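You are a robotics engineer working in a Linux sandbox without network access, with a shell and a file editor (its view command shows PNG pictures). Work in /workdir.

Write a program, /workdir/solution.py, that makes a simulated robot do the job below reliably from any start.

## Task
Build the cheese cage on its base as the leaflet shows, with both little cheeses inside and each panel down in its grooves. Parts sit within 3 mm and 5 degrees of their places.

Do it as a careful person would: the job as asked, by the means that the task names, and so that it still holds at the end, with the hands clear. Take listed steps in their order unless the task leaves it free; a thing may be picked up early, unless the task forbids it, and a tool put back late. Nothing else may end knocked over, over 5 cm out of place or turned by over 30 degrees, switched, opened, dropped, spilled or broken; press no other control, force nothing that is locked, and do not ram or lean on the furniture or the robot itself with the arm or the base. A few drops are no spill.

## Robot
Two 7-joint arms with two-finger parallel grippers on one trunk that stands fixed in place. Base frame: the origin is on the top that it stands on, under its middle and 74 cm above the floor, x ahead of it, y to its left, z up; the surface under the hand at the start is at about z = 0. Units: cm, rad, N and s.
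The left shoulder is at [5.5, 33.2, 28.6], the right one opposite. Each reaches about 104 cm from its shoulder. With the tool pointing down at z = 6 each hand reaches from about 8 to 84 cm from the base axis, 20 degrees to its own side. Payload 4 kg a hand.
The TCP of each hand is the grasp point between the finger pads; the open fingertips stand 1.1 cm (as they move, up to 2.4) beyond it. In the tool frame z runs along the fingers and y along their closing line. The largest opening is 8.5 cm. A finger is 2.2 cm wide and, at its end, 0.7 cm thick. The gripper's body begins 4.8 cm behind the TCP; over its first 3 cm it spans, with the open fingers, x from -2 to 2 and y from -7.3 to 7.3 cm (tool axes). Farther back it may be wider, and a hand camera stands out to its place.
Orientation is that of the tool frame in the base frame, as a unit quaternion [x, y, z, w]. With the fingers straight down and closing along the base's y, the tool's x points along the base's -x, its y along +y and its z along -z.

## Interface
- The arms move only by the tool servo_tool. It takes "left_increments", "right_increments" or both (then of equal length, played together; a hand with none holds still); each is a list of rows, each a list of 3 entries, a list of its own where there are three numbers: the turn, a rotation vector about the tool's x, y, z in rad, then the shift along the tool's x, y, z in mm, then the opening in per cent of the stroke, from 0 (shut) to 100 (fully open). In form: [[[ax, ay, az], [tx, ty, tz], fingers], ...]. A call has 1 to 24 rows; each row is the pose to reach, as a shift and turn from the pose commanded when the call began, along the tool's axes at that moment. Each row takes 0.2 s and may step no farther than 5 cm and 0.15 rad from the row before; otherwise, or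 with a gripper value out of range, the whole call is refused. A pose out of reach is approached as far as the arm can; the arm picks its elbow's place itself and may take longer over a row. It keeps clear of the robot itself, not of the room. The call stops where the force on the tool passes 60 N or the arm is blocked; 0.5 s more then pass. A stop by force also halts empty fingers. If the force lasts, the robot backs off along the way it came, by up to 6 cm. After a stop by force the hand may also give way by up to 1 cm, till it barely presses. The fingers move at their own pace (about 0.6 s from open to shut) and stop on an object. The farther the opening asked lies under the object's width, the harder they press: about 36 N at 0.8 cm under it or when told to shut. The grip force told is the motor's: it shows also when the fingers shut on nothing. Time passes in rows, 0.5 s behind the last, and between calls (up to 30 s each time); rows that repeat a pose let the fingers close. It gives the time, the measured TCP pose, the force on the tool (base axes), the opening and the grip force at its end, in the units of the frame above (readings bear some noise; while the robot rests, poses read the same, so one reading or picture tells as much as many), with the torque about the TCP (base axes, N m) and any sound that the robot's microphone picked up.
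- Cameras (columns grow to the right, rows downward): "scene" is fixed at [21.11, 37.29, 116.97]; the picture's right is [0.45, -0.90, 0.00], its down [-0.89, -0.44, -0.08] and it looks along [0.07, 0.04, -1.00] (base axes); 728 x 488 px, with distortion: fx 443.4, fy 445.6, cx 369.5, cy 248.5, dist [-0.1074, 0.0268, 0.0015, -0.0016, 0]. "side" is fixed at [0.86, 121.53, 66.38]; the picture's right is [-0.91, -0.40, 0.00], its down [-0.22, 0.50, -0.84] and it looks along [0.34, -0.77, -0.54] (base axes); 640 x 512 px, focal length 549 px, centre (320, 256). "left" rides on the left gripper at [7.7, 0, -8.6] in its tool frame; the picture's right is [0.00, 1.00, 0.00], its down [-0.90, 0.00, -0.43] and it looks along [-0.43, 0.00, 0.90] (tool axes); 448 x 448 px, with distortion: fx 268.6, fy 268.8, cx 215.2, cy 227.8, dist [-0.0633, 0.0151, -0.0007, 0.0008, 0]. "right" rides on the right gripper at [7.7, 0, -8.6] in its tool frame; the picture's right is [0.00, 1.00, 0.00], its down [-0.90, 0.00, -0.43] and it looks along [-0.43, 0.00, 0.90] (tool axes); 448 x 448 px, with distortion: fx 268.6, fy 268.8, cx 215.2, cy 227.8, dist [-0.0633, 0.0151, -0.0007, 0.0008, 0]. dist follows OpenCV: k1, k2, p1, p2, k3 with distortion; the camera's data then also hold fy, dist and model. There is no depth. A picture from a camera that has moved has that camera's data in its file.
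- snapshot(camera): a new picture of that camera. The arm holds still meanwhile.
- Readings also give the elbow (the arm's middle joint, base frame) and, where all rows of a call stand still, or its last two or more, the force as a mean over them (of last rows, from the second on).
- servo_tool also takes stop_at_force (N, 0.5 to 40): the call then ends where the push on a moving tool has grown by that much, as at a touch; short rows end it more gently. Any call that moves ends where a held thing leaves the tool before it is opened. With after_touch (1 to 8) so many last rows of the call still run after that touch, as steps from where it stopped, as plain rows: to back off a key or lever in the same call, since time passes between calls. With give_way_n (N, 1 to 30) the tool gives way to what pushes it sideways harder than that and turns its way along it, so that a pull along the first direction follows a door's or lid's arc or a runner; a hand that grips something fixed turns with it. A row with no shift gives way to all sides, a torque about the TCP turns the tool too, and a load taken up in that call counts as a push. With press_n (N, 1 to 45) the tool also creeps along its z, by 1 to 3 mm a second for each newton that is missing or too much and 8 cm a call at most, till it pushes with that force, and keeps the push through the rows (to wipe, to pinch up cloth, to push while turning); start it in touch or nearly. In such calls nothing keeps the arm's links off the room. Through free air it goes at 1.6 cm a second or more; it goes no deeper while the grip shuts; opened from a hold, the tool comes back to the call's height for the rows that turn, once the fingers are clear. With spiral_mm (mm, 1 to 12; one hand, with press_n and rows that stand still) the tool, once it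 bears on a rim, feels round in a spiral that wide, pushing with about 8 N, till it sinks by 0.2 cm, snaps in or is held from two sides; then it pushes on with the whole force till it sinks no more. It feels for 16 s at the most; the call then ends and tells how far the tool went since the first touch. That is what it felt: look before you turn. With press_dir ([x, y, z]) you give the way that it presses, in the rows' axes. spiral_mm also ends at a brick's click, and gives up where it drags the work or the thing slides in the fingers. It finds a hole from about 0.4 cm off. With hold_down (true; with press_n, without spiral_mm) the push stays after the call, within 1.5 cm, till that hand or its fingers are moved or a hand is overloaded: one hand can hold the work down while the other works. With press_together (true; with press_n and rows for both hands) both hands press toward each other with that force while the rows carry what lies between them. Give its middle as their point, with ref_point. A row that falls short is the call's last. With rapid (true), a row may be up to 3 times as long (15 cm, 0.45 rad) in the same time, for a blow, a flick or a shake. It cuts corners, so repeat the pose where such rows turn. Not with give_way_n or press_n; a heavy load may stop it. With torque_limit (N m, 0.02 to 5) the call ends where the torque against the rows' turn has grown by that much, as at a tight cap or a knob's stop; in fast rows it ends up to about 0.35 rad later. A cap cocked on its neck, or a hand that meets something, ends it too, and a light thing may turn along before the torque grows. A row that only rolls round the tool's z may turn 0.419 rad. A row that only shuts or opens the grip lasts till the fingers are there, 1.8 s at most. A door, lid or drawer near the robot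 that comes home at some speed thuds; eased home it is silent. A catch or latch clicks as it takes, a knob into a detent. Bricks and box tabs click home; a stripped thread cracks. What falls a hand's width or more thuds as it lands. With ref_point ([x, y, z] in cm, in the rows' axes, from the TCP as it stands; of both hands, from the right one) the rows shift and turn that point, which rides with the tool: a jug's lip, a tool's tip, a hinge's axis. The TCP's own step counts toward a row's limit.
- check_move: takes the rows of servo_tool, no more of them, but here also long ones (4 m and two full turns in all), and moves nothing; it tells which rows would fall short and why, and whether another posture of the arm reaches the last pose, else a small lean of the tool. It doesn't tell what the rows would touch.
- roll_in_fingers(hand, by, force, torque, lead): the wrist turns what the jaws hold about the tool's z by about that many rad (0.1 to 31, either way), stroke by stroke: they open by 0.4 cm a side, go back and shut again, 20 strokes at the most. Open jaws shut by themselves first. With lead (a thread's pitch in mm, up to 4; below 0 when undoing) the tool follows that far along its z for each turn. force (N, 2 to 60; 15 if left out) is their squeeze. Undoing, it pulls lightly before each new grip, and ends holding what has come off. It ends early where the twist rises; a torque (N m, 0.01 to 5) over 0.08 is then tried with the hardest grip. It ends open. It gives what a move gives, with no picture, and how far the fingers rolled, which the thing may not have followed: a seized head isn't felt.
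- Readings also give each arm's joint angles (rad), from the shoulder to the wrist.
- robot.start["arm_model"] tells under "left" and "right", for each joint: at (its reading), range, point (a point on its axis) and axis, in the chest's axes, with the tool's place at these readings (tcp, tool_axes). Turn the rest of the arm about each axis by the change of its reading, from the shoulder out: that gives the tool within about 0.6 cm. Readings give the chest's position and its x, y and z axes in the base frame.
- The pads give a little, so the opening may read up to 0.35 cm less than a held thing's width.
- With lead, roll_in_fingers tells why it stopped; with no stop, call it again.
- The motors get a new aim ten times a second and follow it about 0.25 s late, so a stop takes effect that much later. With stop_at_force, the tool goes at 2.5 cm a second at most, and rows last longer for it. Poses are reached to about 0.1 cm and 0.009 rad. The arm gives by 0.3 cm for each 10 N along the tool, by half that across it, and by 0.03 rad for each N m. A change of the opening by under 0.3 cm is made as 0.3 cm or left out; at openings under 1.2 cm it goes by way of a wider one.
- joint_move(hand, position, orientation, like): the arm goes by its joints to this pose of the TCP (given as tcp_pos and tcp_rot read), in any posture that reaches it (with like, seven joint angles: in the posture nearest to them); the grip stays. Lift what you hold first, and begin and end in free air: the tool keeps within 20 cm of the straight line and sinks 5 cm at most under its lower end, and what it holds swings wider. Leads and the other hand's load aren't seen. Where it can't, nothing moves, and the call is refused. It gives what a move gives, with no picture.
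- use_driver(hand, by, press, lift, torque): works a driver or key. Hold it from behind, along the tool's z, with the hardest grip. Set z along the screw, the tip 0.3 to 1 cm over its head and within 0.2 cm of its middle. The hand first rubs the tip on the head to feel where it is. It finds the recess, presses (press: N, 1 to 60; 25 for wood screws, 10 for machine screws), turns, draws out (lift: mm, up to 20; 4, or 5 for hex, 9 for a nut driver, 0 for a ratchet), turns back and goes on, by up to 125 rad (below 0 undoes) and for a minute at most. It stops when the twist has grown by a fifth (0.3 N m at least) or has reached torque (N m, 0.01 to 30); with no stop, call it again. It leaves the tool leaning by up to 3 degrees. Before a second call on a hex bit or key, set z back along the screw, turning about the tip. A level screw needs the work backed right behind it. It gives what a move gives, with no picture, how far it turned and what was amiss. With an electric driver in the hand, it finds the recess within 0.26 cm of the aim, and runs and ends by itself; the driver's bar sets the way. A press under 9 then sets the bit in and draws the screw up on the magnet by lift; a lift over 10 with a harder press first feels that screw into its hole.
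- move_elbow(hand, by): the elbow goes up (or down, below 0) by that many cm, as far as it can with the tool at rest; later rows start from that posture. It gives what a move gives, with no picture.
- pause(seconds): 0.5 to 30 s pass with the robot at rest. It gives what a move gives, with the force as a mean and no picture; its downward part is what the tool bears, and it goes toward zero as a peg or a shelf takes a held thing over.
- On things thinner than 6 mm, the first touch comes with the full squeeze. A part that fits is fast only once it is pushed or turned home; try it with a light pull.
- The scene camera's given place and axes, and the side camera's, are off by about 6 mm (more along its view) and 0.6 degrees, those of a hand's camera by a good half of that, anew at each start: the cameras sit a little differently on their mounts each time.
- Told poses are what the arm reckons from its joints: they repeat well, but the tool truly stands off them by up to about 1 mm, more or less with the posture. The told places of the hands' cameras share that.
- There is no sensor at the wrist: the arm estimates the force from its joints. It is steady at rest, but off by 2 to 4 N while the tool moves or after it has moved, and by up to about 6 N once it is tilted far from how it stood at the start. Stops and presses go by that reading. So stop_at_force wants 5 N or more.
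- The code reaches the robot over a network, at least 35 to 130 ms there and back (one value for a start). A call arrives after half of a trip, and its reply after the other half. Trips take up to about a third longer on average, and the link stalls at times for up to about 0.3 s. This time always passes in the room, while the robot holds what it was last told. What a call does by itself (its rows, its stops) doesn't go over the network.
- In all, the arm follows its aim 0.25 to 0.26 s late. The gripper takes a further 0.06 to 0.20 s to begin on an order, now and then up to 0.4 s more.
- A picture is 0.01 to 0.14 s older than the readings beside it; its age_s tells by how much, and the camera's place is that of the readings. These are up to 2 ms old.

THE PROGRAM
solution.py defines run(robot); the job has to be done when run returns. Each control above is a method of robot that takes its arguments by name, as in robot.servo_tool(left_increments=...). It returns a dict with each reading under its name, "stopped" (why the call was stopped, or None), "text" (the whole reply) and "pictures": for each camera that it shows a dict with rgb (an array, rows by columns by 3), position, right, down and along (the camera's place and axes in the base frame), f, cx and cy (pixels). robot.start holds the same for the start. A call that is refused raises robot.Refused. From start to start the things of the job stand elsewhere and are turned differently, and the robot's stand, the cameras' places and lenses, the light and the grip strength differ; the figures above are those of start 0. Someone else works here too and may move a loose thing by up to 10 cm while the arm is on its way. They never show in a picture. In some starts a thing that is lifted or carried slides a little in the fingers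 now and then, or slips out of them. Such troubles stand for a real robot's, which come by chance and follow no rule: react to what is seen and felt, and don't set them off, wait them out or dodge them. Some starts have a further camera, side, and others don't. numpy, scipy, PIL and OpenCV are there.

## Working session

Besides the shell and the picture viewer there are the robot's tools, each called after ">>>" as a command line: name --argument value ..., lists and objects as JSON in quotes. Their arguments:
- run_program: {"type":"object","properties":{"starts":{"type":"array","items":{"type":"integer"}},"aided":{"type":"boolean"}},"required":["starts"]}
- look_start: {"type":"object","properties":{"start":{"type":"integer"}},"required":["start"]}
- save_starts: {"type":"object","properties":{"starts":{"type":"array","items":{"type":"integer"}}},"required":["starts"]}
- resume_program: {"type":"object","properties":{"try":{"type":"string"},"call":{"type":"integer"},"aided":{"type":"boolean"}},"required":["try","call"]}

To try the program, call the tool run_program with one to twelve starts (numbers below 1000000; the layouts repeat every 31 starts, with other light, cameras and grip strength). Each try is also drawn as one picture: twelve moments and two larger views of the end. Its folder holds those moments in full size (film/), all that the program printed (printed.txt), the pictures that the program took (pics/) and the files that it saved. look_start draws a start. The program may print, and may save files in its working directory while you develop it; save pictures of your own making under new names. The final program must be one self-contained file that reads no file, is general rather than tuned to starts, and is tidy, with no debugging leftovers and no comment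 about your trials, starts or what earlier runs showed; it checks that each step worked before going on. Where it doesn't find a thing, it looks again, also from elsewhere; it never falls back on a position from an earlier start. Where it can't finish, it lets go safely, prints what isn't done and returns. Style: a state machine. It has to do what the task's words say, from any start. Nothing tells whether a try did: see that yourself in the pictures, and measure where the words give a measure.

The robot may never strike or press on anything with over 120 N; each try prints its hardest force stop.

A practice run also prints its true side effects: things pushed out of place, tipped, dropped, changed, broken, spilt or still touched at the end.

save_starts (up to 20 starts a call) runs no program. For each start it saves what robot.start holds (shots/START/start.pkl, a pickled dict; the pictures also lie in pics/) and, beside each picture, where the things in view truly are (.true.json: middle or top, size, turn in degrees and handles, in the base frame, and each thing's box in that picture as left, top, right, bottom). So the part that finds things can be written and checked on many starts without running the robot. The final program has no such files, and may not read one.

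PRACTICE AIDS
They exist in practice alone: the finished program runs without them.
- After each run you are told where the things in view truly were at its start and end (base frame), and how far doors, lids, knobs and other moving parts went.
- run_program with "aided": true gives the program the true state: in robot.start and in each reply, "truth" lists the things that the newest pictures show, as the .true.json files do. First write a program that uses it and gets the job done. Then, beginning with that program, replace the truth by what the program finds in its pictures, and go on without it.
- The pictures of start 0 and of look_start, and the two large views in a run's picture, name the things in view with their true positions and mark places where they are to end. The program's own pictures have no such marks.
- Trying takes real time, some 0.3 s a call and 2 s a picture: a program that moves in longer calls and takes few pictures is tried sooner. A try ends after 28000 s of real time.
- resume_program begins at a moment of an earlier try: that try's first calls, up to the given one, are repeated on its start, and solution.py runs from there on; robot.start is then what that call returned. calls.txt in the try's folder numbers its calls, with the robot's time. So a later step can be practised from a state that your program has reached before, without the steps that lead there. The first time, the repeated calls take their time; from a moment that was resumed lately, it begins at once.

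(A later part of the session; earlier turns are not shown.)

```bash
cd /workdir/w; cat src/30_arm.py src/40_vision.py
```

```text
# ----------------------------------------------------------------------------- the arms

OPEN = 8.5
CAMERA_AT, CAMERA_ALONG = np.array([7.7, 0, -8.6]), np.array([-0.43, 0, 0.903])
POINT_DOWN = turn(Y, math.pi)
TWISTS = np.array([0, 0.45, -0.45, 0.9, -0.9, 1.4, -1.4])


def tip_reach(width):
    """How far the fingertips stand beyond the TCP; they swing on links of 5.7 cm."""
    return 2.4 - 5.7 + math.sqrt(5.7 ** 2 - (width / 2 - 0.55) ** 2)


@functools.lru_cache
def hand_shape(width):
    """What the gripper hides from its own camera."""
    h, tip = width / 2, tip_reach(width)
    solids = [Solid(*box(2.1, 3.8, -9, -5.9))]
    for side in (1, -1):
        def slab(half_x, *plan):
            return Solid([(x, side * y, z) for x in (half_x, -half_x) for y, z in plan])
        solids.append(slab(1.1, (h + 0.1, tip - 0.1), (h + 0.7, tip - 0.1), (h + 1.1, tip - 1.2),
                           (h + 1.5, tip - 4.4), (h + 0.1, tip - 4.4)))
        solids.append(slab(1.9, (h + 0.2, tip - 4.6), (h + 2.6, tip - 4.8), (7, -7), (7, -8.5),
                           (0.6, -8.5), (0.6, -6.5)))
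    return Shape("black", solids, outline(rectangle(1, 1, -5)))


def hand_balls(width):
    """Balls (x, y, z, radius) in the tool frame that cover the gripper and its camera."""
    h, tip = width / 2, tip_reach(width)
    balls = [(0, 0, -10.5, 4.2), (0, 0, -14.5, 4.6), (8, 0, -10.3, 3.2), (6, 0, -14, 3.6)]
    for side in (1, -1):
        balls += [(x, side * (h + 0.35), tip - 0.45, 0.45) for x in (-0.7, 0, 0.7)]
        balls += [(x, side * (h + 0.75), tip - 1.7, 0.75) for x in (-0.45, 0.45)]
        balls += [(0, side * (h + 1.2), tip - 3.4, 1.2), (0, side * (h + 1.7), tip - 5.3, 1.8),
                  (0, side * 5.2, -6.8, 2.1), (0, side * 1.9, -7.4, 2.7)]
    return np.array(balls)


def rod_balls(start, end, radius, count):
    """Balls along a rod (or along each of an array of rods)."""
    along = np.linspace(0, 1, count)[:, None]
    middles = np.asarray(start, float)[..., None, :] * (1 - along) + np.asarray(end, float)[..., None, :] * along
    return np.concatenate([middles, np.full(middles.shape[:-1] + (1,), radius)], -1)


@functools.lru_cache
def load_balls(shape):
    """Small balls that fill a part."""
    low, high = shape.corners.min(0) + 0.25, shape.corners.max(0) - 0.25
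    grid = np.array(list(itertools.product(
        *(np.linspace(a, b, max(2, math.ceil((b - a) / 2.2) + 1)) for a, b in zip(low, high)))))
    inside = np.min([solid.distance(grid) for solid in shape.solids], axis=0) < 0.4
    return np.c_[grid[inside], np.full(inside.sum(), 0.3)]


def carry_balls(pose, balls):
    middles = move(pose, balls[:, :3])
    return np.concatenate([middles, np.broadcast_to(balls[:, 3:], middles.shape[:-1] + (1,))], -1)


def ball_gap(moving, fixed):
    """The least gap between two sets of balls, for each set in an array of them."""
    gaps = length(moving[..., :, None, :3] - fixed[..., None, :, :3])
    return (gaps - moving[..., :, None, 3] - fixed[..., None, :, 3]).min((-1, -2))


class Balls:
    """Balls that hide what lies behind them."""

    def __init__(self, balls):
        self.middles, self.radii = balls[:, :3], balls[:, 3]

    def hit(self, eye, points, grow=0.0):
        along = unit(points - eye) @ (self.middles - eye).T
        through = (length(self.middles - eye) ** 2 - along ** 2 < (self.radii + grow) ** 2) & (along > 0)
        return np.where(through, along, np.inf).min(-1) / length(points - eye)


MAST = np.vstack([rod_balls((0, 0, 2), (0, 0, 9), 5.6, 3), rod_balls((4, 0, 11), (-10, 0, 11), 3.8, 4),
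                  rod_balls((0, 0, 14), (-30, 0, 85), 4.0, 14)])


class Chain:
    """One arm's kinematics. Stretched upright, its joints turn about z, y, z, y, z, y, z."""

    def __init__(self, model, chest):
        upright, points, axes = shift(chest), [], []
        for axis, point, angle in zip(np.array(model["axis"]), np.array(model["point"]), model["at"]):
            points.append(move(upright, point))
            axes.append(upright[:3, :3] @ axis)
            upright = upright @ shift(point) @ screw(np.r_[0, 0, 0, -angle * unit(axis)]) @ shift(-point)
        self.signs = np.sign(np.sum(axes, axis=1))
        self.limits = np.array(model["range"])
        self.shoulder = np.r_[points[0][:2], points[1][2]]
        self.upper = np.array([0, points[2][1] - points[0][1], points[3][2] - points[1][2]])
        self.fore = np.array([0, points[5][1] - points[2][1], points[5][2] - points[3][2]])
        self.hand = move(upright, np.array(model["tcp"]))[2] - points[5][2]
        self.column = rod_balls(self.shoulder * (1, 1, 0), self.shoulder + 1.5 * Z, 5.2, 7)

    def forward(self, angles):
        """The elbow, the wrist and the tool's pose."""
        q = np.moveaxis(angles * self.signs, -1, 0)
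        elbow = shift(self.shoulder) @ turn(Z, q[0]) @ turn(Y, q[1]) @ shift(self.upper) @ turn(Z, q[2])
        wrist = elbow @ turn(Y, q[3]) @ shift(self.fore)
        tool = wrist @ turn(Z, q[4]) @ turn(Y, q[5]) @ turn(Z, q[6] + math.pi) @ shift(self.hand * Z)
        return elbow[..., :3, 3], wrist[..., :3, 3], tool

    def solve(self, poses):
        """The elbow-up postures for the poses: one for each of TWISTS, the third joint's angle."""
        poses, q3 = poses[..., None, :, :], TWISTS
        wrist = poses[..., :3, 3] - self.hand * poses[..., :3, 2] - self.shoulder
        (_, out, upper), (_, back, fore) = self.upper, self.fore
        slack = (wrist ** 2).sum(-1) - upper ** 2 - fore ** 2 - out ** 2 - back ** 2
        q4 = 1.5
        for _ in range(3):
            skew = 2 * out * (back * np.cos(q3) + fore * np.sin(q4) * np.sin(q3))
            q4 = np.arccos(np.clip((slack - skew) / (2 * upper * fore), -1, 1))
        ahead = fore * np.sin(q4) * np.cos(q3) - back * np.sin(q3)
        aside = fore * np.sin(q4) * np.sin(q3) + back * np.cos(q3) + out
        radial = np.sqrt(np.maximum(wrist[..., 0] ** 2 + wrist[..., 1] ** 2 - aside ** 2, 0))
        q1 = np.arctan2(wrist[..., 1], wrist[..., 0]) - np.arctan2(aside, radial)
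        q2 = np.arctan2(radial, wrist[..., 2]) - np.arctan2(ahead, upper + fore * np.cos(q4))
        forearm = turn(Z, q1) @ turn(Y, q2) @ turn(Z, q3) @ turn(Y, q4)
        rest = np.swapaxes(forearm, -1, -2)[..., :3, :3] @ (poses @ turn(Z, math.pi))[..., :3, :3]
        q5 = wrap(np.arctan2(rest[..., 1, 2], rest[..., 0, 2]) , 2 * math.pi)
        q5 = np.where(np.abs(q5) > 2.2, q5 - np.sign(q5) * math.pi, q5)
        rest = turn(Z, -q5)[..., :3, :3] @ rest
        q6, q7 = np.arctan2(rest[..., 0, 2], rest[..., 2, 2]), np.arctan2(rest[..., 1, 0], rest[..., 1, 1])
        angles = wrap(np.stack(np.broadcast_arrays(q1, q2, q3, q4, q5, q6, q7), -1)) * self.signs
        return np.where((radial > 5)[..., None], angles, np.inf * np.ones(7)).clip(-9, 9)

    def strain(self, angles):
        """How unfit postures are: 0 when easy, inf at a joint's limit or at full stretch."""
        room = np.minimum(angles - self.limits[:, 0], self.limits[:, 1] - angles)
        room[..., 3] = np.minimum(room[..., 3], angles[..., 3] - 0.3)
        cost = (np.maximum(0.3 - room, 0) ** 2).sum(-1) * 25 + 0.3 * angles[..., 2] ** 2
        cost += 0.3 * np.maximum(np.abs(angles[..., 4]) - 1.0, 0) + np.maximum(-angles[..., 1] - 0.25, 0) * 3
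        return np.where(room.min(-1) > 0.06, cost, np.inf)

    def balls(self, angles):
        """Balls that cover the upper arm, the forearm and the wrist, and the tool's pose."""
        elbow, wrist, tool = self.forward(angles)
        flange = tool[..., :3, 3] - 18.5 * tool[..., :3, 2]
        upper = rod_balls(0.7 * self.shoulder + 0.3 * elbow, elbow, 5.8, 6)
        return upper, rod_balls(elbow, wrist, 5.4, 6)[..., 1:, :], rod_balls(wrist, flange, 4.9, 3), tool


# ----------------------------------------------------------------------------- pictures

# Colours as log(red / green) and log(blue / green), less those of the table top, with their spreads.
COLOURS = {"table": ((0.0, 0.0), (0.07, 0.08)), "wood": ((0.38, -0.4), (0.15, 0.2)),
           "blue": ((-0.15, 0.35), (0.17, 0.19)), "green": ((-0.19, -0.3), (0.15, 0.16)),
           "cream": ((0.16, -0.29), (0.09, 0.1))}


def pick(image, pixels):
    """The image's values at the pixels, interpolated."""
    flat = pixels.reshape(-1, 2).astype(np.float32)
    padded = np.resize(flat, (-(-len(flat) // 1024), 1024, 2))
    values = cv2.remap(image, padded, None, cv2.INTER_LINEAR, borderMode=cv2.BORDER_REPLICATE)
    return values.reshape((-1,) + image.shape[2:])[:len(flat)].reshape(pixels.shape[:-1] + image.shape[2:])


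def told_pose(picture):
    pose = shift(picture["position"])
    pose[:3, :3] = Rotation.from_matrix(np.c_[picture["right"], picture["down"], picture["along"]]).as_matrix()
    return pose


class Sight:
    """A camera at some place. Its mount holds its offset from where it is said to be."""

    def __init__(self, lens, told, mount, blockers=()):
        self.lens, self.told, self.mount, self.blockers = lens, told, mount, list(blockers)
        self.size = np.array(lens["rgb"].shape[1::-1])

    @property
    def pose(self):
        return self.told @ self.mount.local

    @property
    def eye(self):
        return self.pose[:3, 3]

    def project(self, points):
        seen = move(inverse(self.pose), points)
        depth = np.maximum(seen[..., 2], 0.1)
        x, y = np.clip(seen[..., 0] / depth, -2, 2), np.clip(seen[..., 1] / depth, -2, 2)
        k1, k2, p1, p2, k3 = self.lens.get("dist", np.zeros(5))
        rr = x * x + y * y
        swell = 1 + rr * (k1 + rr * (k2 + rr * k3))
        u = x * swell + 2 * p1 * x * y + p2 * (rr + 2 * x * x)
        v = y * swell + 2 * p2 * x * y + p1 * (rr + 2 * y * y)
        return np.stack([self.lens["f"] * u + self.lens["cx"] - 0.5,
                         self.lens.get("fy", self.lens["f"]) * v + self.lens["cy"] - 0.5], -1)

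    def shows(self, points, others=(), border=3):
        """Which of the points lie in the picture, hidden by neither the hand nor the others."""
        pixels = self.project(points)
        shown = ((pixels > border) & (pixels < self.size - 1 - border)).all(-1)
        for thing, grow in [(thing, 0.15) for thing in self.blockers] + [(thing, -0.02) for thing in others]:
            shown[shown] = thing.hit(self.eye, points[shown], grow) > 0.9995
        return shown


class View(Sight):
    """A picture, and the camera that took it."""

    def __init__(self, picture, mount, blockers=()):
        super().__init__(picture, told_pose(picture), mount, blockers)
        self.image = cv2.GaussianBlur(picture["rgb"].astype(np.float32), (0, 0), 0.5)
        soft = cv2.GaussianBlur(self.image, (0, 0), 0.8) + 4
        self.hue = np.log(soft[..., [0, 2]] / soft[..., [1]])
        self.light = soft.mean(-1)
        self.clipped = np.clip((self.image[..., 0] - 244) / 10, 0, 1)
        self.likeness = {}

    def like(self, colour):
        """How much each pixel has the colour, from 0 to 1."""
        if colour not in self.likeness:
            middle, spread = COLOURS[colour]
            expected = (self.mount.table_hue + middle) * (1 - self.clipped[..., None] * (0.85, 0.3))
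            off = (((self.hue - expected) / spread) ** 2).sum(-1)
            self.likeness[colour] = (1 / (1 + off ** 2)).astype(np.float32)
        return self.likeness[colour]

    def clear(self):
        """1 at the pixels that the robot and its load leave free, else 0."""
        u, v = np.meshgrid(*(np.arange(2, size, 4.0) for size in self.size))
        focal = self.lens["f"], self.lens.get("fy", self.lens["f"])
        bent = np.dstack([u - self.lens["cx"], v - self.lens["cy"]]).reshape(-1, 1, 2) / focal
        rays = cv2.undistortPoints(bent, np.eye(3), np.array(self.lens.get("dist", np.zeros(5)), float))
        points = move(self.pose, 200 * np.c_[rays[:, 0], np.ones(len(rays))])
        free = np.all([np.isinf(thing.hit(self.eye, points, 0.2)) for thing in self.blockers], axis=0)
        free = cv2.erode(free.reshape(u.shape).astype(np.float32), np.ones((3, 3)), borderValue=0)
        return cv2.resize(free, tuple(self.size), interpolation=cv2.INTER_NEAREST)

    def bare(self):
        """1 at the pixels that surely show the bare table, else 0."""
        margin = 1 + 2 * int(0.012 * self.lens["f"])
        return cv2.erode((self.like("table") > 0.55) * (self.clipped < 0.5) * self.clear, np.ones((margin, margin)))


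class Mount:
    """What is learnt about one camera: its true seat and the hue that the table top has in it."""

    def __init__(self):
        self.local = self.pivot = np.eye(4)
        self.table_hue = np.array([0.0, -0.07])

    def learn_hue(self, views):
        """Takes the commonest greyish hue in the views for that of the table top."""
        hues = np.vstack([view.hue[(view.light > 70) & (view.clear > 0)][::7] for view in views])
        counts, reds, blues = np.histogram2d(*hues.T, bins=24, range=[(-0.12, 0.12), (-0.19, 0.05)])
        red, blue = np.unravel_index(cv2.GaussianBlur(counts, (0, 0), 1.5).argmax(), counts.shape)
        self.table_hue = np.array([reds[red], blues[blue]]) + 0.005


class Trace:
    """The points of a thing's edges that a view should show, and the edges found beside them."""

    def __init__(self, view, thing, things, spacing=4.0):
        self.view, self.thing = view, thing
        shape, pose = thing.shape, thing.pose
        points = move(pose, shape.points)
        others = [other for other in things if other is not thing] + [thing]
        index = np.flatnonzero(view.shows(points, others))
        pixels = view.project(points[index])
        run = view.project(move(pose, shape.points[index] + 0.2 * shape.tangents[index])) - pixels
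        along = unit(run)
        keep = np.diff(np.floor(np.cumsum(np.minimum(length(run) / spacing, 1))), prepend=0) > 0
        self.crowded = np.zeros(len(index), bool)
        for i, j in cKDTree(pixels).query_pairs(3.2) if len(index) else ():
            gap = pixels[j] - pixels[i]
            if abs(along[i] @ along[j]) > 0.9 and abs(along[i, 0] * gap[1] - along[i, 1] * gap[0]) > 0.6:
                self.crowded[[i, j]] = True
        self.points, self.along, self.crowded = shape.points[index][keep], along[keep], self.crowded[keep]
        self.across = self.along[:, ::-1] * (1, -1)
        self.targets, self.weights = pixels[keep], np.zeros(keep.sum())

    def pixels(self):
        return self.view.project(move(self.thing.pose, self.points))

    def measure(self, reach):
        """Looks across each point, that many pixels either way, for the nearest clear edge."""
        if not len(self.points):
            return self
        pixels = self.pixels()
        offsets = np.arange(-reach - 1, reach + 1.1, 0.5)
        spots = (pixels[:, None, None] + offsets[:, None, None] * self.across[:, None, None]
                 + np.arange(-2, 2.1)[:, None] * self.along[:, None, None])
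        profile = pick(self.view.image, spots).mean(2)
        slope = length(profile[:, 2:] - profile[:, :-2])
        offsets = offsets[1:-1]
        peaks = (slope[:, 1:-1] >= slope[:, :-2]) & (slope[:, 1:-1] >= slope[:, 2:])
        merit = peaks * np.sqrt(slope[:, 1:-1]) * np.exp(-(offsets[1:-1] / reach) ** 2)
        best, rows = merit.argmax(1) + 1, np.arange(len(pixels))
        before, peak, after = (slope[rows, best + k] for k in (-1, 0, 1))
        fine = 0.25 * (before - after) / np.minimum(before - 2 * peak + after, -1e-6)
        self.targets = pixels + (offsets[best] + np.clip(fine, -0.5, 0.5))[:, None] * self.across
        contrast = peak / (2.5 + 0.04 * profile.mean((1, 2)))
        self.weights = (merit.max(1) > 0) * contrast ** 4 / (1 + contrast ** 4)
        return self

    def misses(self):
        return ((self.pixels() - self.targets) * self.across).sum(1)

    def support(self):
        """How many of the points have a clear edge right where the model has it."""
        return float((self.weights * (np.abs(self.misses()) < 1.2)).sum())


def adjust(unknowns, rounds, reaches):
    """Moves things and mounts until the traces' points lie on their targets, round by round.

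    unknowns: (thing or mount, how far it may be off along and about the x, y and z of its pivot).
    """
    starts = [(item.local @ item.pivot, inverse(item.pivot)) for item, _ in unknowns]
    spreads = np.array([spread for _, spread in unknowns], float)
    free = spreads > 0
    state = np.zeros(free.sum())

    def misses(state):
        motions = np.zeros(spreads.shape)
        motions[free] = state * spreads[free]
        for (item, _), (start, back), motion in zip(unknowns, starts, motions):
            item.local = start @ screw(motion) @ back
        return np.concatenate([trace.misses() for trace in traces])

    for reach, traces in zip(reaches, rounds):
        trust = np.concatenate([trace.weights * np.where(trace.crowded, 0.15, 1) for trace in traces])
        miss = misses(state)
        slopes = np.array([(misses(state + 0.01 * step) - miss) / 0.01 for step in np.eye(len(state))]).T
        change = np.zeros(len(state))
        for scale in np.geomspace(reach / 2, max(reach / 5, 0.45), 6):
            weighted = slopes.T * trust / (1 + ((miss + slopes @ change) / scale) ** 2) ** 1.5
            change = -np.linalg.solve(weighted @ slopes + np.eye(len(state)), weighted @ miss + state)
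        state = state + change
        misses(state)
    return traces


def fit(unknowns, pairs, things, reaches=(5, 3, 2)):
    """Fits the edges of the pairs (view, thing) to those in the pictures. Returns their traces."""
    rounds = ([Trace(view, thing, things).measure(reach) for view, thing in pairs] for reach in reaches)
    return adjust(unknowns, rounds, reaches)


def agreement(traces):
    """The share of the expected edge points that were found, and their number."""
    count = sum(len(trace.points) for trace in traces)
    return sum(trace.support() for trace in traces) / max(count, 1), count


def spread_out(**reaches):
    """Poses on a grid, e.g. x=(1, 0.2) for shifts along x of up to 1 in steps of 0.2, or turn_z=(...)."""
    poses = np.eye(4)[None]
    for name, (reach, step) in reaches.items():
        amounts = np.linspace(-reach, reach, 1 + 2 * math.ceil(reach / step))
        axis = np.eye(3)["xyz".index(name[-1])]
        steps = turn(axis, amounts) if name.startswith("turn") else shift(np.outer(amounts, axis))
        poses = (poses[:, None] @ steps).reshape(-1, 4, 4)
    return poses


def search(view, group, things, motions):
    """Gives the first of the group, which carries the rest, the motion that suits the picture best."""
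    leader = group[0]
    probes, signs, colours = [], [], []
    for thing in group:
        trace = Trace(view, thing, things, spacing=7)
        points = move(thing.pose, trace.points)
        aside = np.c_[trace.across, np.zeros(len(points))] @ view.pose[:3, :3].T
        aside *= 2 * length(points - view.eye)[:, None] / view.lens["f"]
        pairs = np.stack([points + aside, points - aside], 1)
        same = [other for other in things + [thing] if other.shape.colour == thing.shape.colour]
        covered = np.any([np.isfinite(other.hit(view.eye, pairs)) for other in same], axis=0)
        probes.append(pairs)
        signs.append(covered[:, 0] * 1.0 - covered[:, 1])
        colours += [thing.shape.colour] * len(points)
    probes, signs, colours = np.vstack(probes), np.concatenate(signs), np.array(colours)
    if len(probes) < 8:
        return
    pivot = leader.pose @ leader.pivot
    probes = move(inverse(pivot), probes.reshape(-1, 3))
    scores = []
    for some in np.array_split(motions, 1 + len(motions) // 500):
        moved = move(pivot @ some, probes)
        pixels = view.project(moved).reshape(len(some), -1, 2, 2)
        seen = pick(view.image, pixels)
        step = length(seen[:, :, 0] - seen[:, :, 1]) / (8 + 0.12 * seen.mean((2, 3)))
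        score = (0.6 * step ** 2 / (1 + step ** 2)).sum(1)
        for colour in set(colours):
            likeness = pick(view.like(colour), pixels[:, colours == colour])
            score += (likeness[..., 0] - likeness[..., 1]) @ signs[colours == colour]
        scores.append(score - 0.015 * len(signs) * length(moved - probes @ pivot[:3, :3].T - pivot[:3, 3]).mean(1))
    leader.local = leader.local @ leader.pivot @ motions[np.concatenate(scores).argmax()] @ inverse(leader.pivot)
```

```bash
cd /workdir/w; cat src/50_finding.py
```

```text
# ----------------------------------------------------------------------------- finding things

CELL = 0.5
FIELD = np.stack(np.meshgrid(np.arange(-25, 120, CELL), np.arange(-90, 120, CELL), indexing="ij"), -1)
ON_TABLE = (0.4, 0.4, 0, 0, 0, 0.05)
TALLEST = 28.0


def field_at(height):
    return np.dstack([FIELD, np.full(FIELD.shape[:2], height)])


def group_of(thing, things):
    """The thing with all that it carries."""
    return [thing] + [other for other in things if other.carrier is thing]


def locate(view, thing, things, reach, swing):
    """Refits a thing that stands on the table, with all that it carries. Returns their agreement."""
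    group = group_of(thing, things)
    step = 2.5 * length(thing.middle - view.eye) / view.lens["f"]
    turns = {} if thing.shape is CHEESE else {"turn_z": (swing, step / thing.shape.radius)}
    search(view, group, things, spread_out(x=(reach, step), y=(reach, step), **turns))
    return agreement(fit([(thing, ON_TABLE)], [(view, member) for member in group], things))


def lie_of_cheese(views, cheese, things):
    """Fits a cheese that may lie flat, on something or leaning on it. Returns its agreement."""
    start, sights = cheese.local, []
    for view in views:
        cheese.local = start
        locate(view, cheese, things, 2.0, 0)
        sights.append(unit(cheese.middle - view.eye))
    across = np.eye(3) - np.einsum("ki,kj->kij", sights, sights)
    pull = 0.01 * np.eye(3)
    middle = np.linalg.solve(across.sum(0) + pull, np.einsum("kij,kj->i", across, [view.eye for view in views])
                             + pull @ cheese.middle)
    cheese.pivot, options = shift(CHEESE.middle), []
    for tilt, towards in [(0, 0)] + [(0.3, angle) for angle in ALL_ROUND[::4]]:
        cheese.local = shift(middle) @ turn(Z, towards) @ turn(X, tilt) @ shift(-CHEESE.middle)
        traces = fit([(cheese, (0.3, 0.3, 0.3, 0.1, 0.1, 0))], [(view, cheese) for view in views], things, (6, 4, 3, 2))
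        options.append((agreement(traces)[0] - 0.1 * tilt_of(cheese.local), cheese.local))
    share, cheese.local = max(options, key=lambda option: option[0])
    cheese.pivot = np.eye(4)
    return share


def measure_held(view, part, things):
    """Refits a part in the fingers, where it may have slid along the pads or turned between them."""
    spin = 0.03 if part.shape is ROOF else 0.003
    search(view, [part], things, spread_out(x=(0.9, 0.18), z=(1.2, 0.2), turn_y=(0.21, 0.03)))
    return agreement(fit([(part, (0.2, 0.03, 0.2, 0.005, 0.03, spin))], [(view, part)], things))


def best_views(views, thing, things, count):
    """The views that show the thing best."""
    points = move(thing.pose, thing.shape.points[::3])
    others = [other for other in things if other not in group_of(thing, things)]
    merits = [view.shows(points, others).mean() ** 2 * view.lens["f"] / length(view.eye - thing.middle)
              * unit(view.eye - thing.middle)[2] for view in views]
    return [views[k] for k in np.argsort(merits)[::-1][:count] if merits[k] > 0.4 * max(merits)]


def footprint(shape):
    return Solid(*(np.c_[shape.corners[:, :2], np.full(len(shape.corners), z)] for z in (-50, 50)))


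def covered(things, margin):
    """The cells of the field that lie under the things, or that near to them."""
    cells = np.zeros(FIELD.shape[:2], np.uint8)
    for thing in things:
        corners = (move(thing.pose, thing.shape.corners)[:, :2] - FIELD[0, 0]) / CELL
        cv2.fillConvexPoly(cells, cv2.convexHull(corners[:, ::-1].round().astype(np.int32)), 1)
    return distance_transform_edt(1 - cells) * CELL <= margin


class Chart:
    """The table from above, as the hands' views and the fixed camera's overviews show it together."""

    def __init__(self, views, overviews):
        self.near_views, self.views = views, views + overviews
        self.votes = np.sum([pick(view.bare, view.project(field_at(0))) for view in self.views], axis=0)
        self.stood_on = 1 - np.max([pick(view.like("table") * view.clear, view.project(field_at(1)))
                                    for view in self.views], axis=0)
        self.table = self.table_top()

    def colour(self, colour, height):
        """How much the views show the colour at that height, for each cell of the field."""
        points = field_at(height)
        total, weights = 0.0, 0.01
        for view in self.views:
            pixels = view.project(points)
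            weight = pick(view.clear * (1 - 0.7 * view.clipped), pixels) * unit(view.eye - points)[..., 2] ** 4
            total, weights = total + weight * pick(view.like(colour), pixels), weights + weight
        return (total / weights).astype(np.float32)

    def table_top(self):
        """The cells within the table's outline."""
        bare = np.uint8((self.colour("table", 0) > 0.6) & (self.votes > 1.5))
        bare = cv2.morphologyEx(bare, cv2.MORPH_OPEN, np.ones((5, 5)))
        outlines = cv2.findContours(bare, cv2.RETR_EXTERNAL, cv2.CHAIN_APPROX_SIMPLE)[0]
        large = [points for points in outlines if cv2.contourArea(points) * CELL ** 2 > 150]
        if not large:
            return bare >= 0
        corners = cv2.boxPoints(cv2.minAreaRect(np.vstack(large)))
        return cv2.fillConvexPoly(0 * bare, corners.round().astype(np.int32), 1) > 0

    def candidates(self, shape, free, count=3):
        """The likeliest poses for the shape among the free cells, with their scores."""
        picture = 0.7 * self.colour(shape.colour, 1.5) + 0.3 * self.stood_on
        if shape is PANEL_HOLDER:
            picture = 0.3 * self.colour(shape.colour, 1.5) + 0.7 * self.stood_on
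        picture, plan = picture * free, footprint(shape)
        steps = np.arange(-14, 14.1, CELL)
        spots = np.stack(np.meshgrid(steps, steps, [0.0], indexing="ij"), -1)[:, :, 0]
        yaws = np.arange(1 if shape is CHEESE else 36) * math.pi / 36
        scores = []
        for yaw in yaws:
            distance = plan.distance(move(turn(Z, -yaw), spots))
            inside, ring = distance < -0.2, (distance > 0.3) & (distance < 2)
            scores.append(cv2.filter2D(picture, -1, inside / inside.sum() - ring / ring.sum()))
        scores, yaws = np.max(scores, axis=0), yaws[np.argmax(scores, axis=0)]
        if shape is PANEL_HOLDER:
            scores += np.minimum(8 * cv2.blur(self.colour("green", 7) * free, (24, 24)), 0.4) - 0.4
        for _ in range(count):
            cell = np.unravel_index(scores.argmax(), scores.shape)
            yield scores[cell], standing(*FIELD[cell], yaws[cell])
            scores[length(FIELD - FIELD[cell]) < max(4, 0.7 * shape.radius)] = -1

    def match(self, thing, pose, things):
        """How well the thing's edges suit the views near that pose; it is left where the best view has it."""
        shares, thing.local = [0.0], pose
        for view in best_views(self.near_views, thing, things, 3)[::-1]:
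            thing.local = pose
            shares.append(locate(view, thing, things, 1.4, 0.08)[0])
        return sum(shares) / max(len(shares) - 1, 1)

    def find(self, group, things):
        """Puts the first of the group where the views show it, if they do. The things are those known."""
        thing, options = group[0], []
        turns = QUARTERS if thing.shape is PANEL_HOLDER else HALVES if group[1:] else [0]
        for score, pose in self.candidates(thing.shape, self.table & ~covered(things, 0.3)):
            if score > max([0.25] + [option[1] - 0.25 for option in options]):
                options += [(score + self.match(thing, pose @ turn(Z, angle), things + group), score, thing.local)
                            for angle in turns]
        total, _, thing.local = max(options, key=lambda option: option[0], default=(0, 0, thing.local))
        log("  find", thing.name, " ".join("%.2f+%.2f" % (b, a - b) for a, b, _ in options), total > 1.2 and where(thing))
        return total > 1.2

    def heights(self, cells):
        """How high something may stand on each of the cells, as far as bare table shows past it."""
        unknown = np.uint8((self.votes < 0.5) & cells)
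        unknown = cv2.morphologyEx(unknown, cv2.MORPH_OPEN, np.ones((3, 3)))
        solid = cv2.morphologyEx(unknown, cv2.MORPH_CLOSE, np.ones((7, 7))) > 0
        heights = np.zeros(solid.shape)
        for height in np.arange(2, TALLEST + 1, 2):
            heights[solid] = height
            points = field_at(height)[solid]
            solid[solid] = np.all([pick(view.bare, view.project(points)) < 0.5 for view in self.views], axis=0)
        tall = cv2.dilate(heights * (heights > 22), cv2.getStructuringElement(cv2.MORPH_ELLIPSE, (21, 21)))
        return np.maximum(heights, tall * (heights > 0))


class Relief:
    """Heights over the field, as an obstacle."""

    def __init__(self, heights):
        inside = np.arange(0, TALLEST + 12) < heights[::2, ::2, None]
        self.depths = distance_transform_edt(~inside) - distance_transform_edt(inside)
        if not inside.any():
            self.depths[:] = 99

    def gaps(self, balls):
        cells = np.moveaxis(balls[..., :3] - (*FIELD[0, 0], 0), -1, 0)
        return map_coordinates(self.depths, cells, order=1, mode="nearest") - balls[..., 3]


FINDING_ORDER = [ROOF, BLOCK, BASE, POST_HOLDER, PANEL_HOLDER, CHEESE, POST, LONG_PANEL, SHORT_PANEL]


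def kit():
    """The things to be found, in groups whose first carries the rest."""
    posts, panels = Thing("post holder", POST_HOLDER), Thing("panel holder", PANEL_HOLDER)
    slots = zip((-6.6, -2.2, 2.2, 6.6), (LONG_PANEL, LONG_PANEL, SHORT_PANEL, SHORT_PANEL))
    return [[Thing("roof", ROOF)], [Thing("draining block", BLOCK)], [Thing("base", BASE)],
            [posts] + [Thing("post", POST, shift(x, 0, 2.4), posts) for x in (-9, -3, 3, 9)],
            [panels] + [Thing("panel", shape, shift(0, y, 0.65), panels) for y, shape in slots],
            [Thing("cheese", CHEESE)], [Thing("cheese", CHEESE)]]
```

```bash
cd /workdir/w; cat src/60_hand.py
```

```text
# ----------------------------------------------------------------------------- moving


class Trouble(Exception):
    """A step did not go as planned."""


def listed(vector):
    return [float(value) for value in vector]


class Hand:
    """One arm with its gripper and camera."""

    def __init__(self, robot, side, room):
        self.robot, self.side, self.room = robot, side, room
        self.chain = Chain(robot.start["arm_model"][side], robot.start["chest position"])
        self.mount, self.lens = Mount(), robot.start["pictures"][side]
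        self.read(robot.start)
        self.aim, self.opening = self.pose, self.width
        self.camera = inverse(self.pose) @ told_pose(self.lens)

    @property
    def load(self):
        return next((thing for thing in self.room.things if thing.carrier is self), None)

    def read(self, reply):
        self.pose = shift(reply[f"{self.side}_tcp_pos"])
        self.pose[:3, :3] = Rotation.from_quat(reply[f"{self.side}_tcp_rot"]).as_matrix()
        self.angles = np.array(reply[f"{self.side}_joint angles"])
        self.width = float(np.clip(reply[f"{self.side}_width"], 0, OPEN))
        self.force = np.array(reply[f"{self.side}_contact_force"])
        self.stopped = reply["stopped"]

    def gripper(self, pose):
        return Thing("gripper", hand_shape(round(self.width, 1)), pose)

    def look(self):
        picture = self.robot.snapshot(camera=self.side)["pictures"][self.side]
        robot = np.vstack([self.room.robot_balls(self), self.chain.column])
        return View(picture, self.mount, [self.gripper(self.pose), Balls(robot)])

    def balls(self):
        """Balls that cover the arm and the gripper as they stand."""
        *links, tool = self.chain.balls(self.angles)
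        return np.vstack(links + [carry_balls(tool, hand_balls(self.width))])

    def follow(self, poses, **options):
        """Moves the tool through the poses, one row each. Tells whether it got to the end."""
        fingers = 100 * self.opening / OPEN
        for first in range(0, len(poses), 24):
            batch = poses[first:first + 24]
            steps = [unscrew(inverse(self.aim) @ pose) for pose in batch]
            rows = [[listed(step[3:]), listed(10 * step[:3]), fingers] for step in steps]
            self.read(self.robot.servo_tool(**{f"{self.side}_increments": rows}, **options))
            off = unscrew(inverse(self.pose) @ batch[-1])
            if self.stopped or length(off[:3]) > 0.8 or length(off[3:]) > 0.06:
                self.aim = self.pose
                return False
            self.aim = batch[-1]
        return True

    def line(self, goal, step=3.0):
        """Poses along the straight way to the goal."""
        motion = unscrew(inverse(self.aim) @ goal)
        count = max(1, math.ceil(length(motion[:3]) / step), math.ceil(length(motion[3:]) / 0.1))
        return [self.aim @ screw(motion * (k + 1) / count) for k in range(count)]

    def slide(self, goal, step=3.0, **options):
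        return self.follow(self.line(goal, step), **options)

    def set_fingers(self, opening):
        self.opening = opening
        self.follow([self.aim, self.aim])

    def swing(self, angles):
        """Goes to a posture by the joints."""
        goal = self.chain.forward(angles)[2]
        try:
            self.read(self.robot.joint_move(
                hand=self.side, position=listed(goal[:3, 3]),
                orientation=listed(Rotation.from_matrix(goal[:3, :3]).as_quat()), like=listed(angles)))
        except self.robot.Refused as refusal:
            raise Trouble(f"the {self.side} arm can't get there: {refusal}") from None
        self.aim = self.pose if self.stopped else goal
        if self.stopped:
            raise Trouble(f"the {self.side} arm {self.stopped}")

    def travel(self, angles):
        """Goes to a posture along a way that is clear."""
        for posture in self.room.route(self, angles):
            self.swing(posture)


class Room:
    """All that is known to stand about, and the planning of moves that keep clear of it."""

    def __init__(self, robot):
        self.robot, self.things, self.scene_mount = robot, [], Mount()
        self.hands = [Hand(robot, side, self) for side in ("left", "right")]
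        self.clutter = Relief(np.zeros(FIELD.shape[:2]))
        self.unseen = Relief(np.full(FIELD.shape[:2], TALLEST))

    def overview(self):
        picture = self.robot.snapshot(camera="scene")["pictures"]["scene"]
        robot = np.vstack([MAST] + [np.vstack([hand.chain.column, hand.balls()]) for hand in self.hands])
        return View(picture, self.scene_mount, [Balls(robot)])

    def note_clutter(self, chart):
        """Takes from the chart what stands on the table besides the known things, and where the table ends."""
        feet = [np.zeros(2)] + [hand.chain.shoulder[:2] for hand in self.hands]
        known = covered(self.things, 2.5) | (np.min([length(FIELD - foot) for foot in feet], axis=0) < 9)
        self.clutter = Relief(chart.heights(chart.table & ~known))
        self.unseen = Relief(TALLEST * ~(chart.table | known))

    def gaps(self, balls, ignore=()):
        """Each ball's distance from the table and from the things that no hand holds."""
        gaps = np.minimum(balls[..., 2] - balls[..., 3], 5.0)
        for thing in self.things:
            if thing.carrier in self.hands or thing in ignore:
                continue
            near = length(balls[..., :3] - thing.middle) - balls[..., 3] < thing.shape.radius + 3
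            near &= balls[..., 2] - balls[..., 3] < move(thing.pose, thing.shape.corners)[:, 2].max() + 3
            if near.any():
                gaps[near] = np.minimum(gaps[near], thing.distance(balls[near][:, :3]) - balls[near][:, 3])
        return gaps

    def robot_balls(self, hand, aside=False):
        """The mast and the other arm; only its column if that arm may be moved aside."""
        other = self.other(hand)
        return np.vstack([MAST, other.chain.column] + ([] if aside else [other.balls()]))

    def other(self, hand):
        return self.hands[hand is self.hands[0]]

    def arm_gaps(self, hand, angles, tool_balls, aside=False):
        """The least gaps that postures leave: to the robot (and, for the links, to the things),
        to the clutter, and to what lies beyond the table."""
        upper, fore, wrist, tool = hand.chain.balls(angles)
        tool_balls = carry_balls(tool, tool_balls)
        links = np.concatenate([upper, fore, wrist], -2)
        far_end, all_balls = np.concatenate([wrist, tool_balls], -2), np.concatenate([links, tool_balls], -2)
        known = np.min([self.gaps(links).min(-1), ball_gap(far_end, hand.chain.column), ball_gap(tool_balls, upper),
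                        ball_gap(all_balls, self.robot_balls(hand, aside))], axis=0)
        return np.stack([known, self.clutter.gaps(all_balls).min(-1), self.unseen.gaps(all_balls).min(-1)], -1)

    def crowding(self, poses, balls, ignore=()):
        """The cost of the tool's nearness to things, for each of the poses; inf where it would touch."""
        gaps = self.gaps(carry_balls(poses, balls), ignore)
        cost = (np.maximum(np.minimum(0.6 + 0.6 * balls[:, 3], 2.5) - gaps, 0) ** 2).sum(-1)
        return np.where(gaps.min(-1) > 0, 0.3 * cost, np.inf)

    def postures(self, hand, runs, width=OPEN, aside=False):
        """The best postures for runs of poses that are gone through in one go, and their costs."""
        angles = np.swapaxes(hand.chain.solve(runs), 1, 2)
        cost = hand.chain.strain(angles).max(-1)
        cost[np.abs(np.diff(angles, axis=2)).max((2, 3), initial=0) > 1.2] = np.inf
        balls = hand_balls(width)
        balls = balls[balls[:, 3] > 1]
        order = np.argsort(cost, axis=1)
        rows = np.arange(len(runs))
        best, best_cost = order[:, 0].copy(), np.full(len(runs), np.inf)
        for twist in order.T:
            todo = rows[cost[rows, twist] < best_cost]
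            for part in np.array_split(todo, 1 + len(todo) // 200) if len(todo) else ():
                gaps = self.arm_gaps(hand, angles[part, twist[part]], balls, aside).min(1)
                nearness = np.maximum((3.5, 2.5, 0) - gaps, 0) ** (2, 2, 1) @ (0.4, 0.25, 0.08)
                total = np.where(gaps[:, 0] > 1, cost[part, twist[part]] + nearness, np.inf)
                better = total < best_cost[part]
                best[part[better]], best_cost[part[better]] = twist[part[better]], total[better]
        return angles[rows, best], best_cost

    def tool_balls(self, hand):
        balls, load = hand_balls(hand.width), hand.load
        return balls if load is None else np.vstack([balls, carry_balls(load.local, load_balls(load.shape))])

    def route(self, hand, goal):
        """Postures between which the joints can move straight; raised only as far as is needed."""
        start, balls = hand.angles, self.tool_balls(hand)

        def gaps(angles):
            least = self.arm_gaps(hand, angles, balls)
            least[:, 0] = np.minimum(least[:, 0], self.gaps(carry_balls(hand.chain.forward(angles)[2], balls)).min(-1))
            return least

        def raised(share, lift):
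            angles = start + share * (goal - start)
            return angles + lift * (tucked(angles[0], angles[6]) - angles)

        def between(a, b):
            return np.linspace(a, b, 3 + int(np.abs(b - a).max() / 0.06))

        ends = gaps(np.array([start, goal]))
        ways = [[]] + [[raised(share, lift) for share in shares] for lift in (0.12, 0.25, 0.4, 0.6, 0.8, 1)
                       for shares in ((0.5,), (0.2,), (0.8,), (0,), (1,), (0.15, 0.85), (0, 1))]
        best, best_cost = None, np.inf
        for way in ways:
            stops = [start] + way + [goal]
            path = np.vstack([between(a, b) for a, b in zip(stops, stops[1:])])
            from_ends = np.abs(path[:, None] - [start, goal]).max(-1)
            wanted, left = np.minimum(2.2, (ends - 0.3 + 3 * from_ends[..., None]).min(1)), gaps(path)
            cost = np.maximum(wanted - left, 0).max(0) @ (2, 1, 0.3)
            if (left[:, 0] >= np.minimum(wanted[:, 0], 0.7)).all() and cost < best_cost - 0.1:
                best, best_cost = stops, cost
                if cost < 0.1:
                    break
        if best is None:
            raise Trouble(f"the {hand.side} arm has no clear way")
        if best_cost > 0.5: log("  route cost", best_cost, len(best))
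        return [leg for a, b in zip(best, best[1:]) for leg in self.legs(hand, a, b)]

    def legs(self, hand, start, goal):
        """Halves a joint move until the tool stays near the straight line and hardly sinks."""
        places = hand.chain.forward(np.linspace(start, goal, 11))[2][:, :3, 3]
        stray = length(places - np.linspace(places[0], places[-1], 11)).max()
        if stray < 12 and places[:, 2].min() > min(places[0, 2], places[-1, 2]) - 3:
            return [goal]
        middle = (start + goal) / 2
        return self.legs(hand, start, middle) + self.legs(hand, middle, goal)

    def viewpoint(self, hand, subjects, poses, costs=0.0, then=None):
        """The posture, for one of the poses, that shows the subjects well and lies on the way."""
        angles, cost = self.postures(hand, poses[:, None], hand.width)
        angles = angles[:, 0]
        cost = cost + costs + self.crowding(poses, self.tool_balls(hand) + (0, 0, 0, 1.2))
        cost += 0.25 * np.abs(angles - hand.angles).max(-1)
        if then is not None:
            cost += 0.8 * np.abs(angles - then).max(-1)
        points = np.vstack([move(thing.pose, thing.shape.points) for thing in subjects])
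        points = points[points[:, 2] > 0.5]
        points = points[::1 + len(points) // 150]
        resting = [thing for thing in self.things if thing.carrier not in self.hands]
        best, best_cost = None, np.inf
        for k in np.argsort(cost)[:80]:
            if cost[k] >= best_cost:
                break
            blockers = [hand.gripper(poses[k])]
            if hand.load:
                blockers.append(Thing("load", hand.load.shape, poses[k] @ hand.load.local))
            sight = Sight(hand.lens, poses[k] @ hand.camera, hand.mount, blockers)
            facing = np.all([thing.hit(sight.eye, points, -0.02) > 0.9995 for thing in subjects], axis=0)
            total = cost[k] + 8 * (1 - sight.shows(points[facing], resting, border=12).mean())
            if total < best_cost:
                best, best_cost = angles[k], total
        return best


def tucked(azimuth, roll):
    """The posture with the upper arm upright and the tool held high, pointing down."""
    return np.array([azimuth, 0, 0, 1.45, 0, math.pi - 1.45, roll])


def facing(hand, target, yaws, pitches, distances):
    """Tool poses from which the hand's camera looks at the target, for all of the choices given."""
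    yaw, pitch, distance = (grid.ravel() for grid in np.meshgrid(yaws, pitches, distances))
    camera = hand.camera
    aimed = camera[:3, 3] + np.outer(distance, unit(camera[:3, 2] - 0.16 * camera[:3, 1]))
    return shift(target) @ turn(Z, yaw) @ POINT_DOWN @ turn(Y, pitch) @ shift(-aimed)
```

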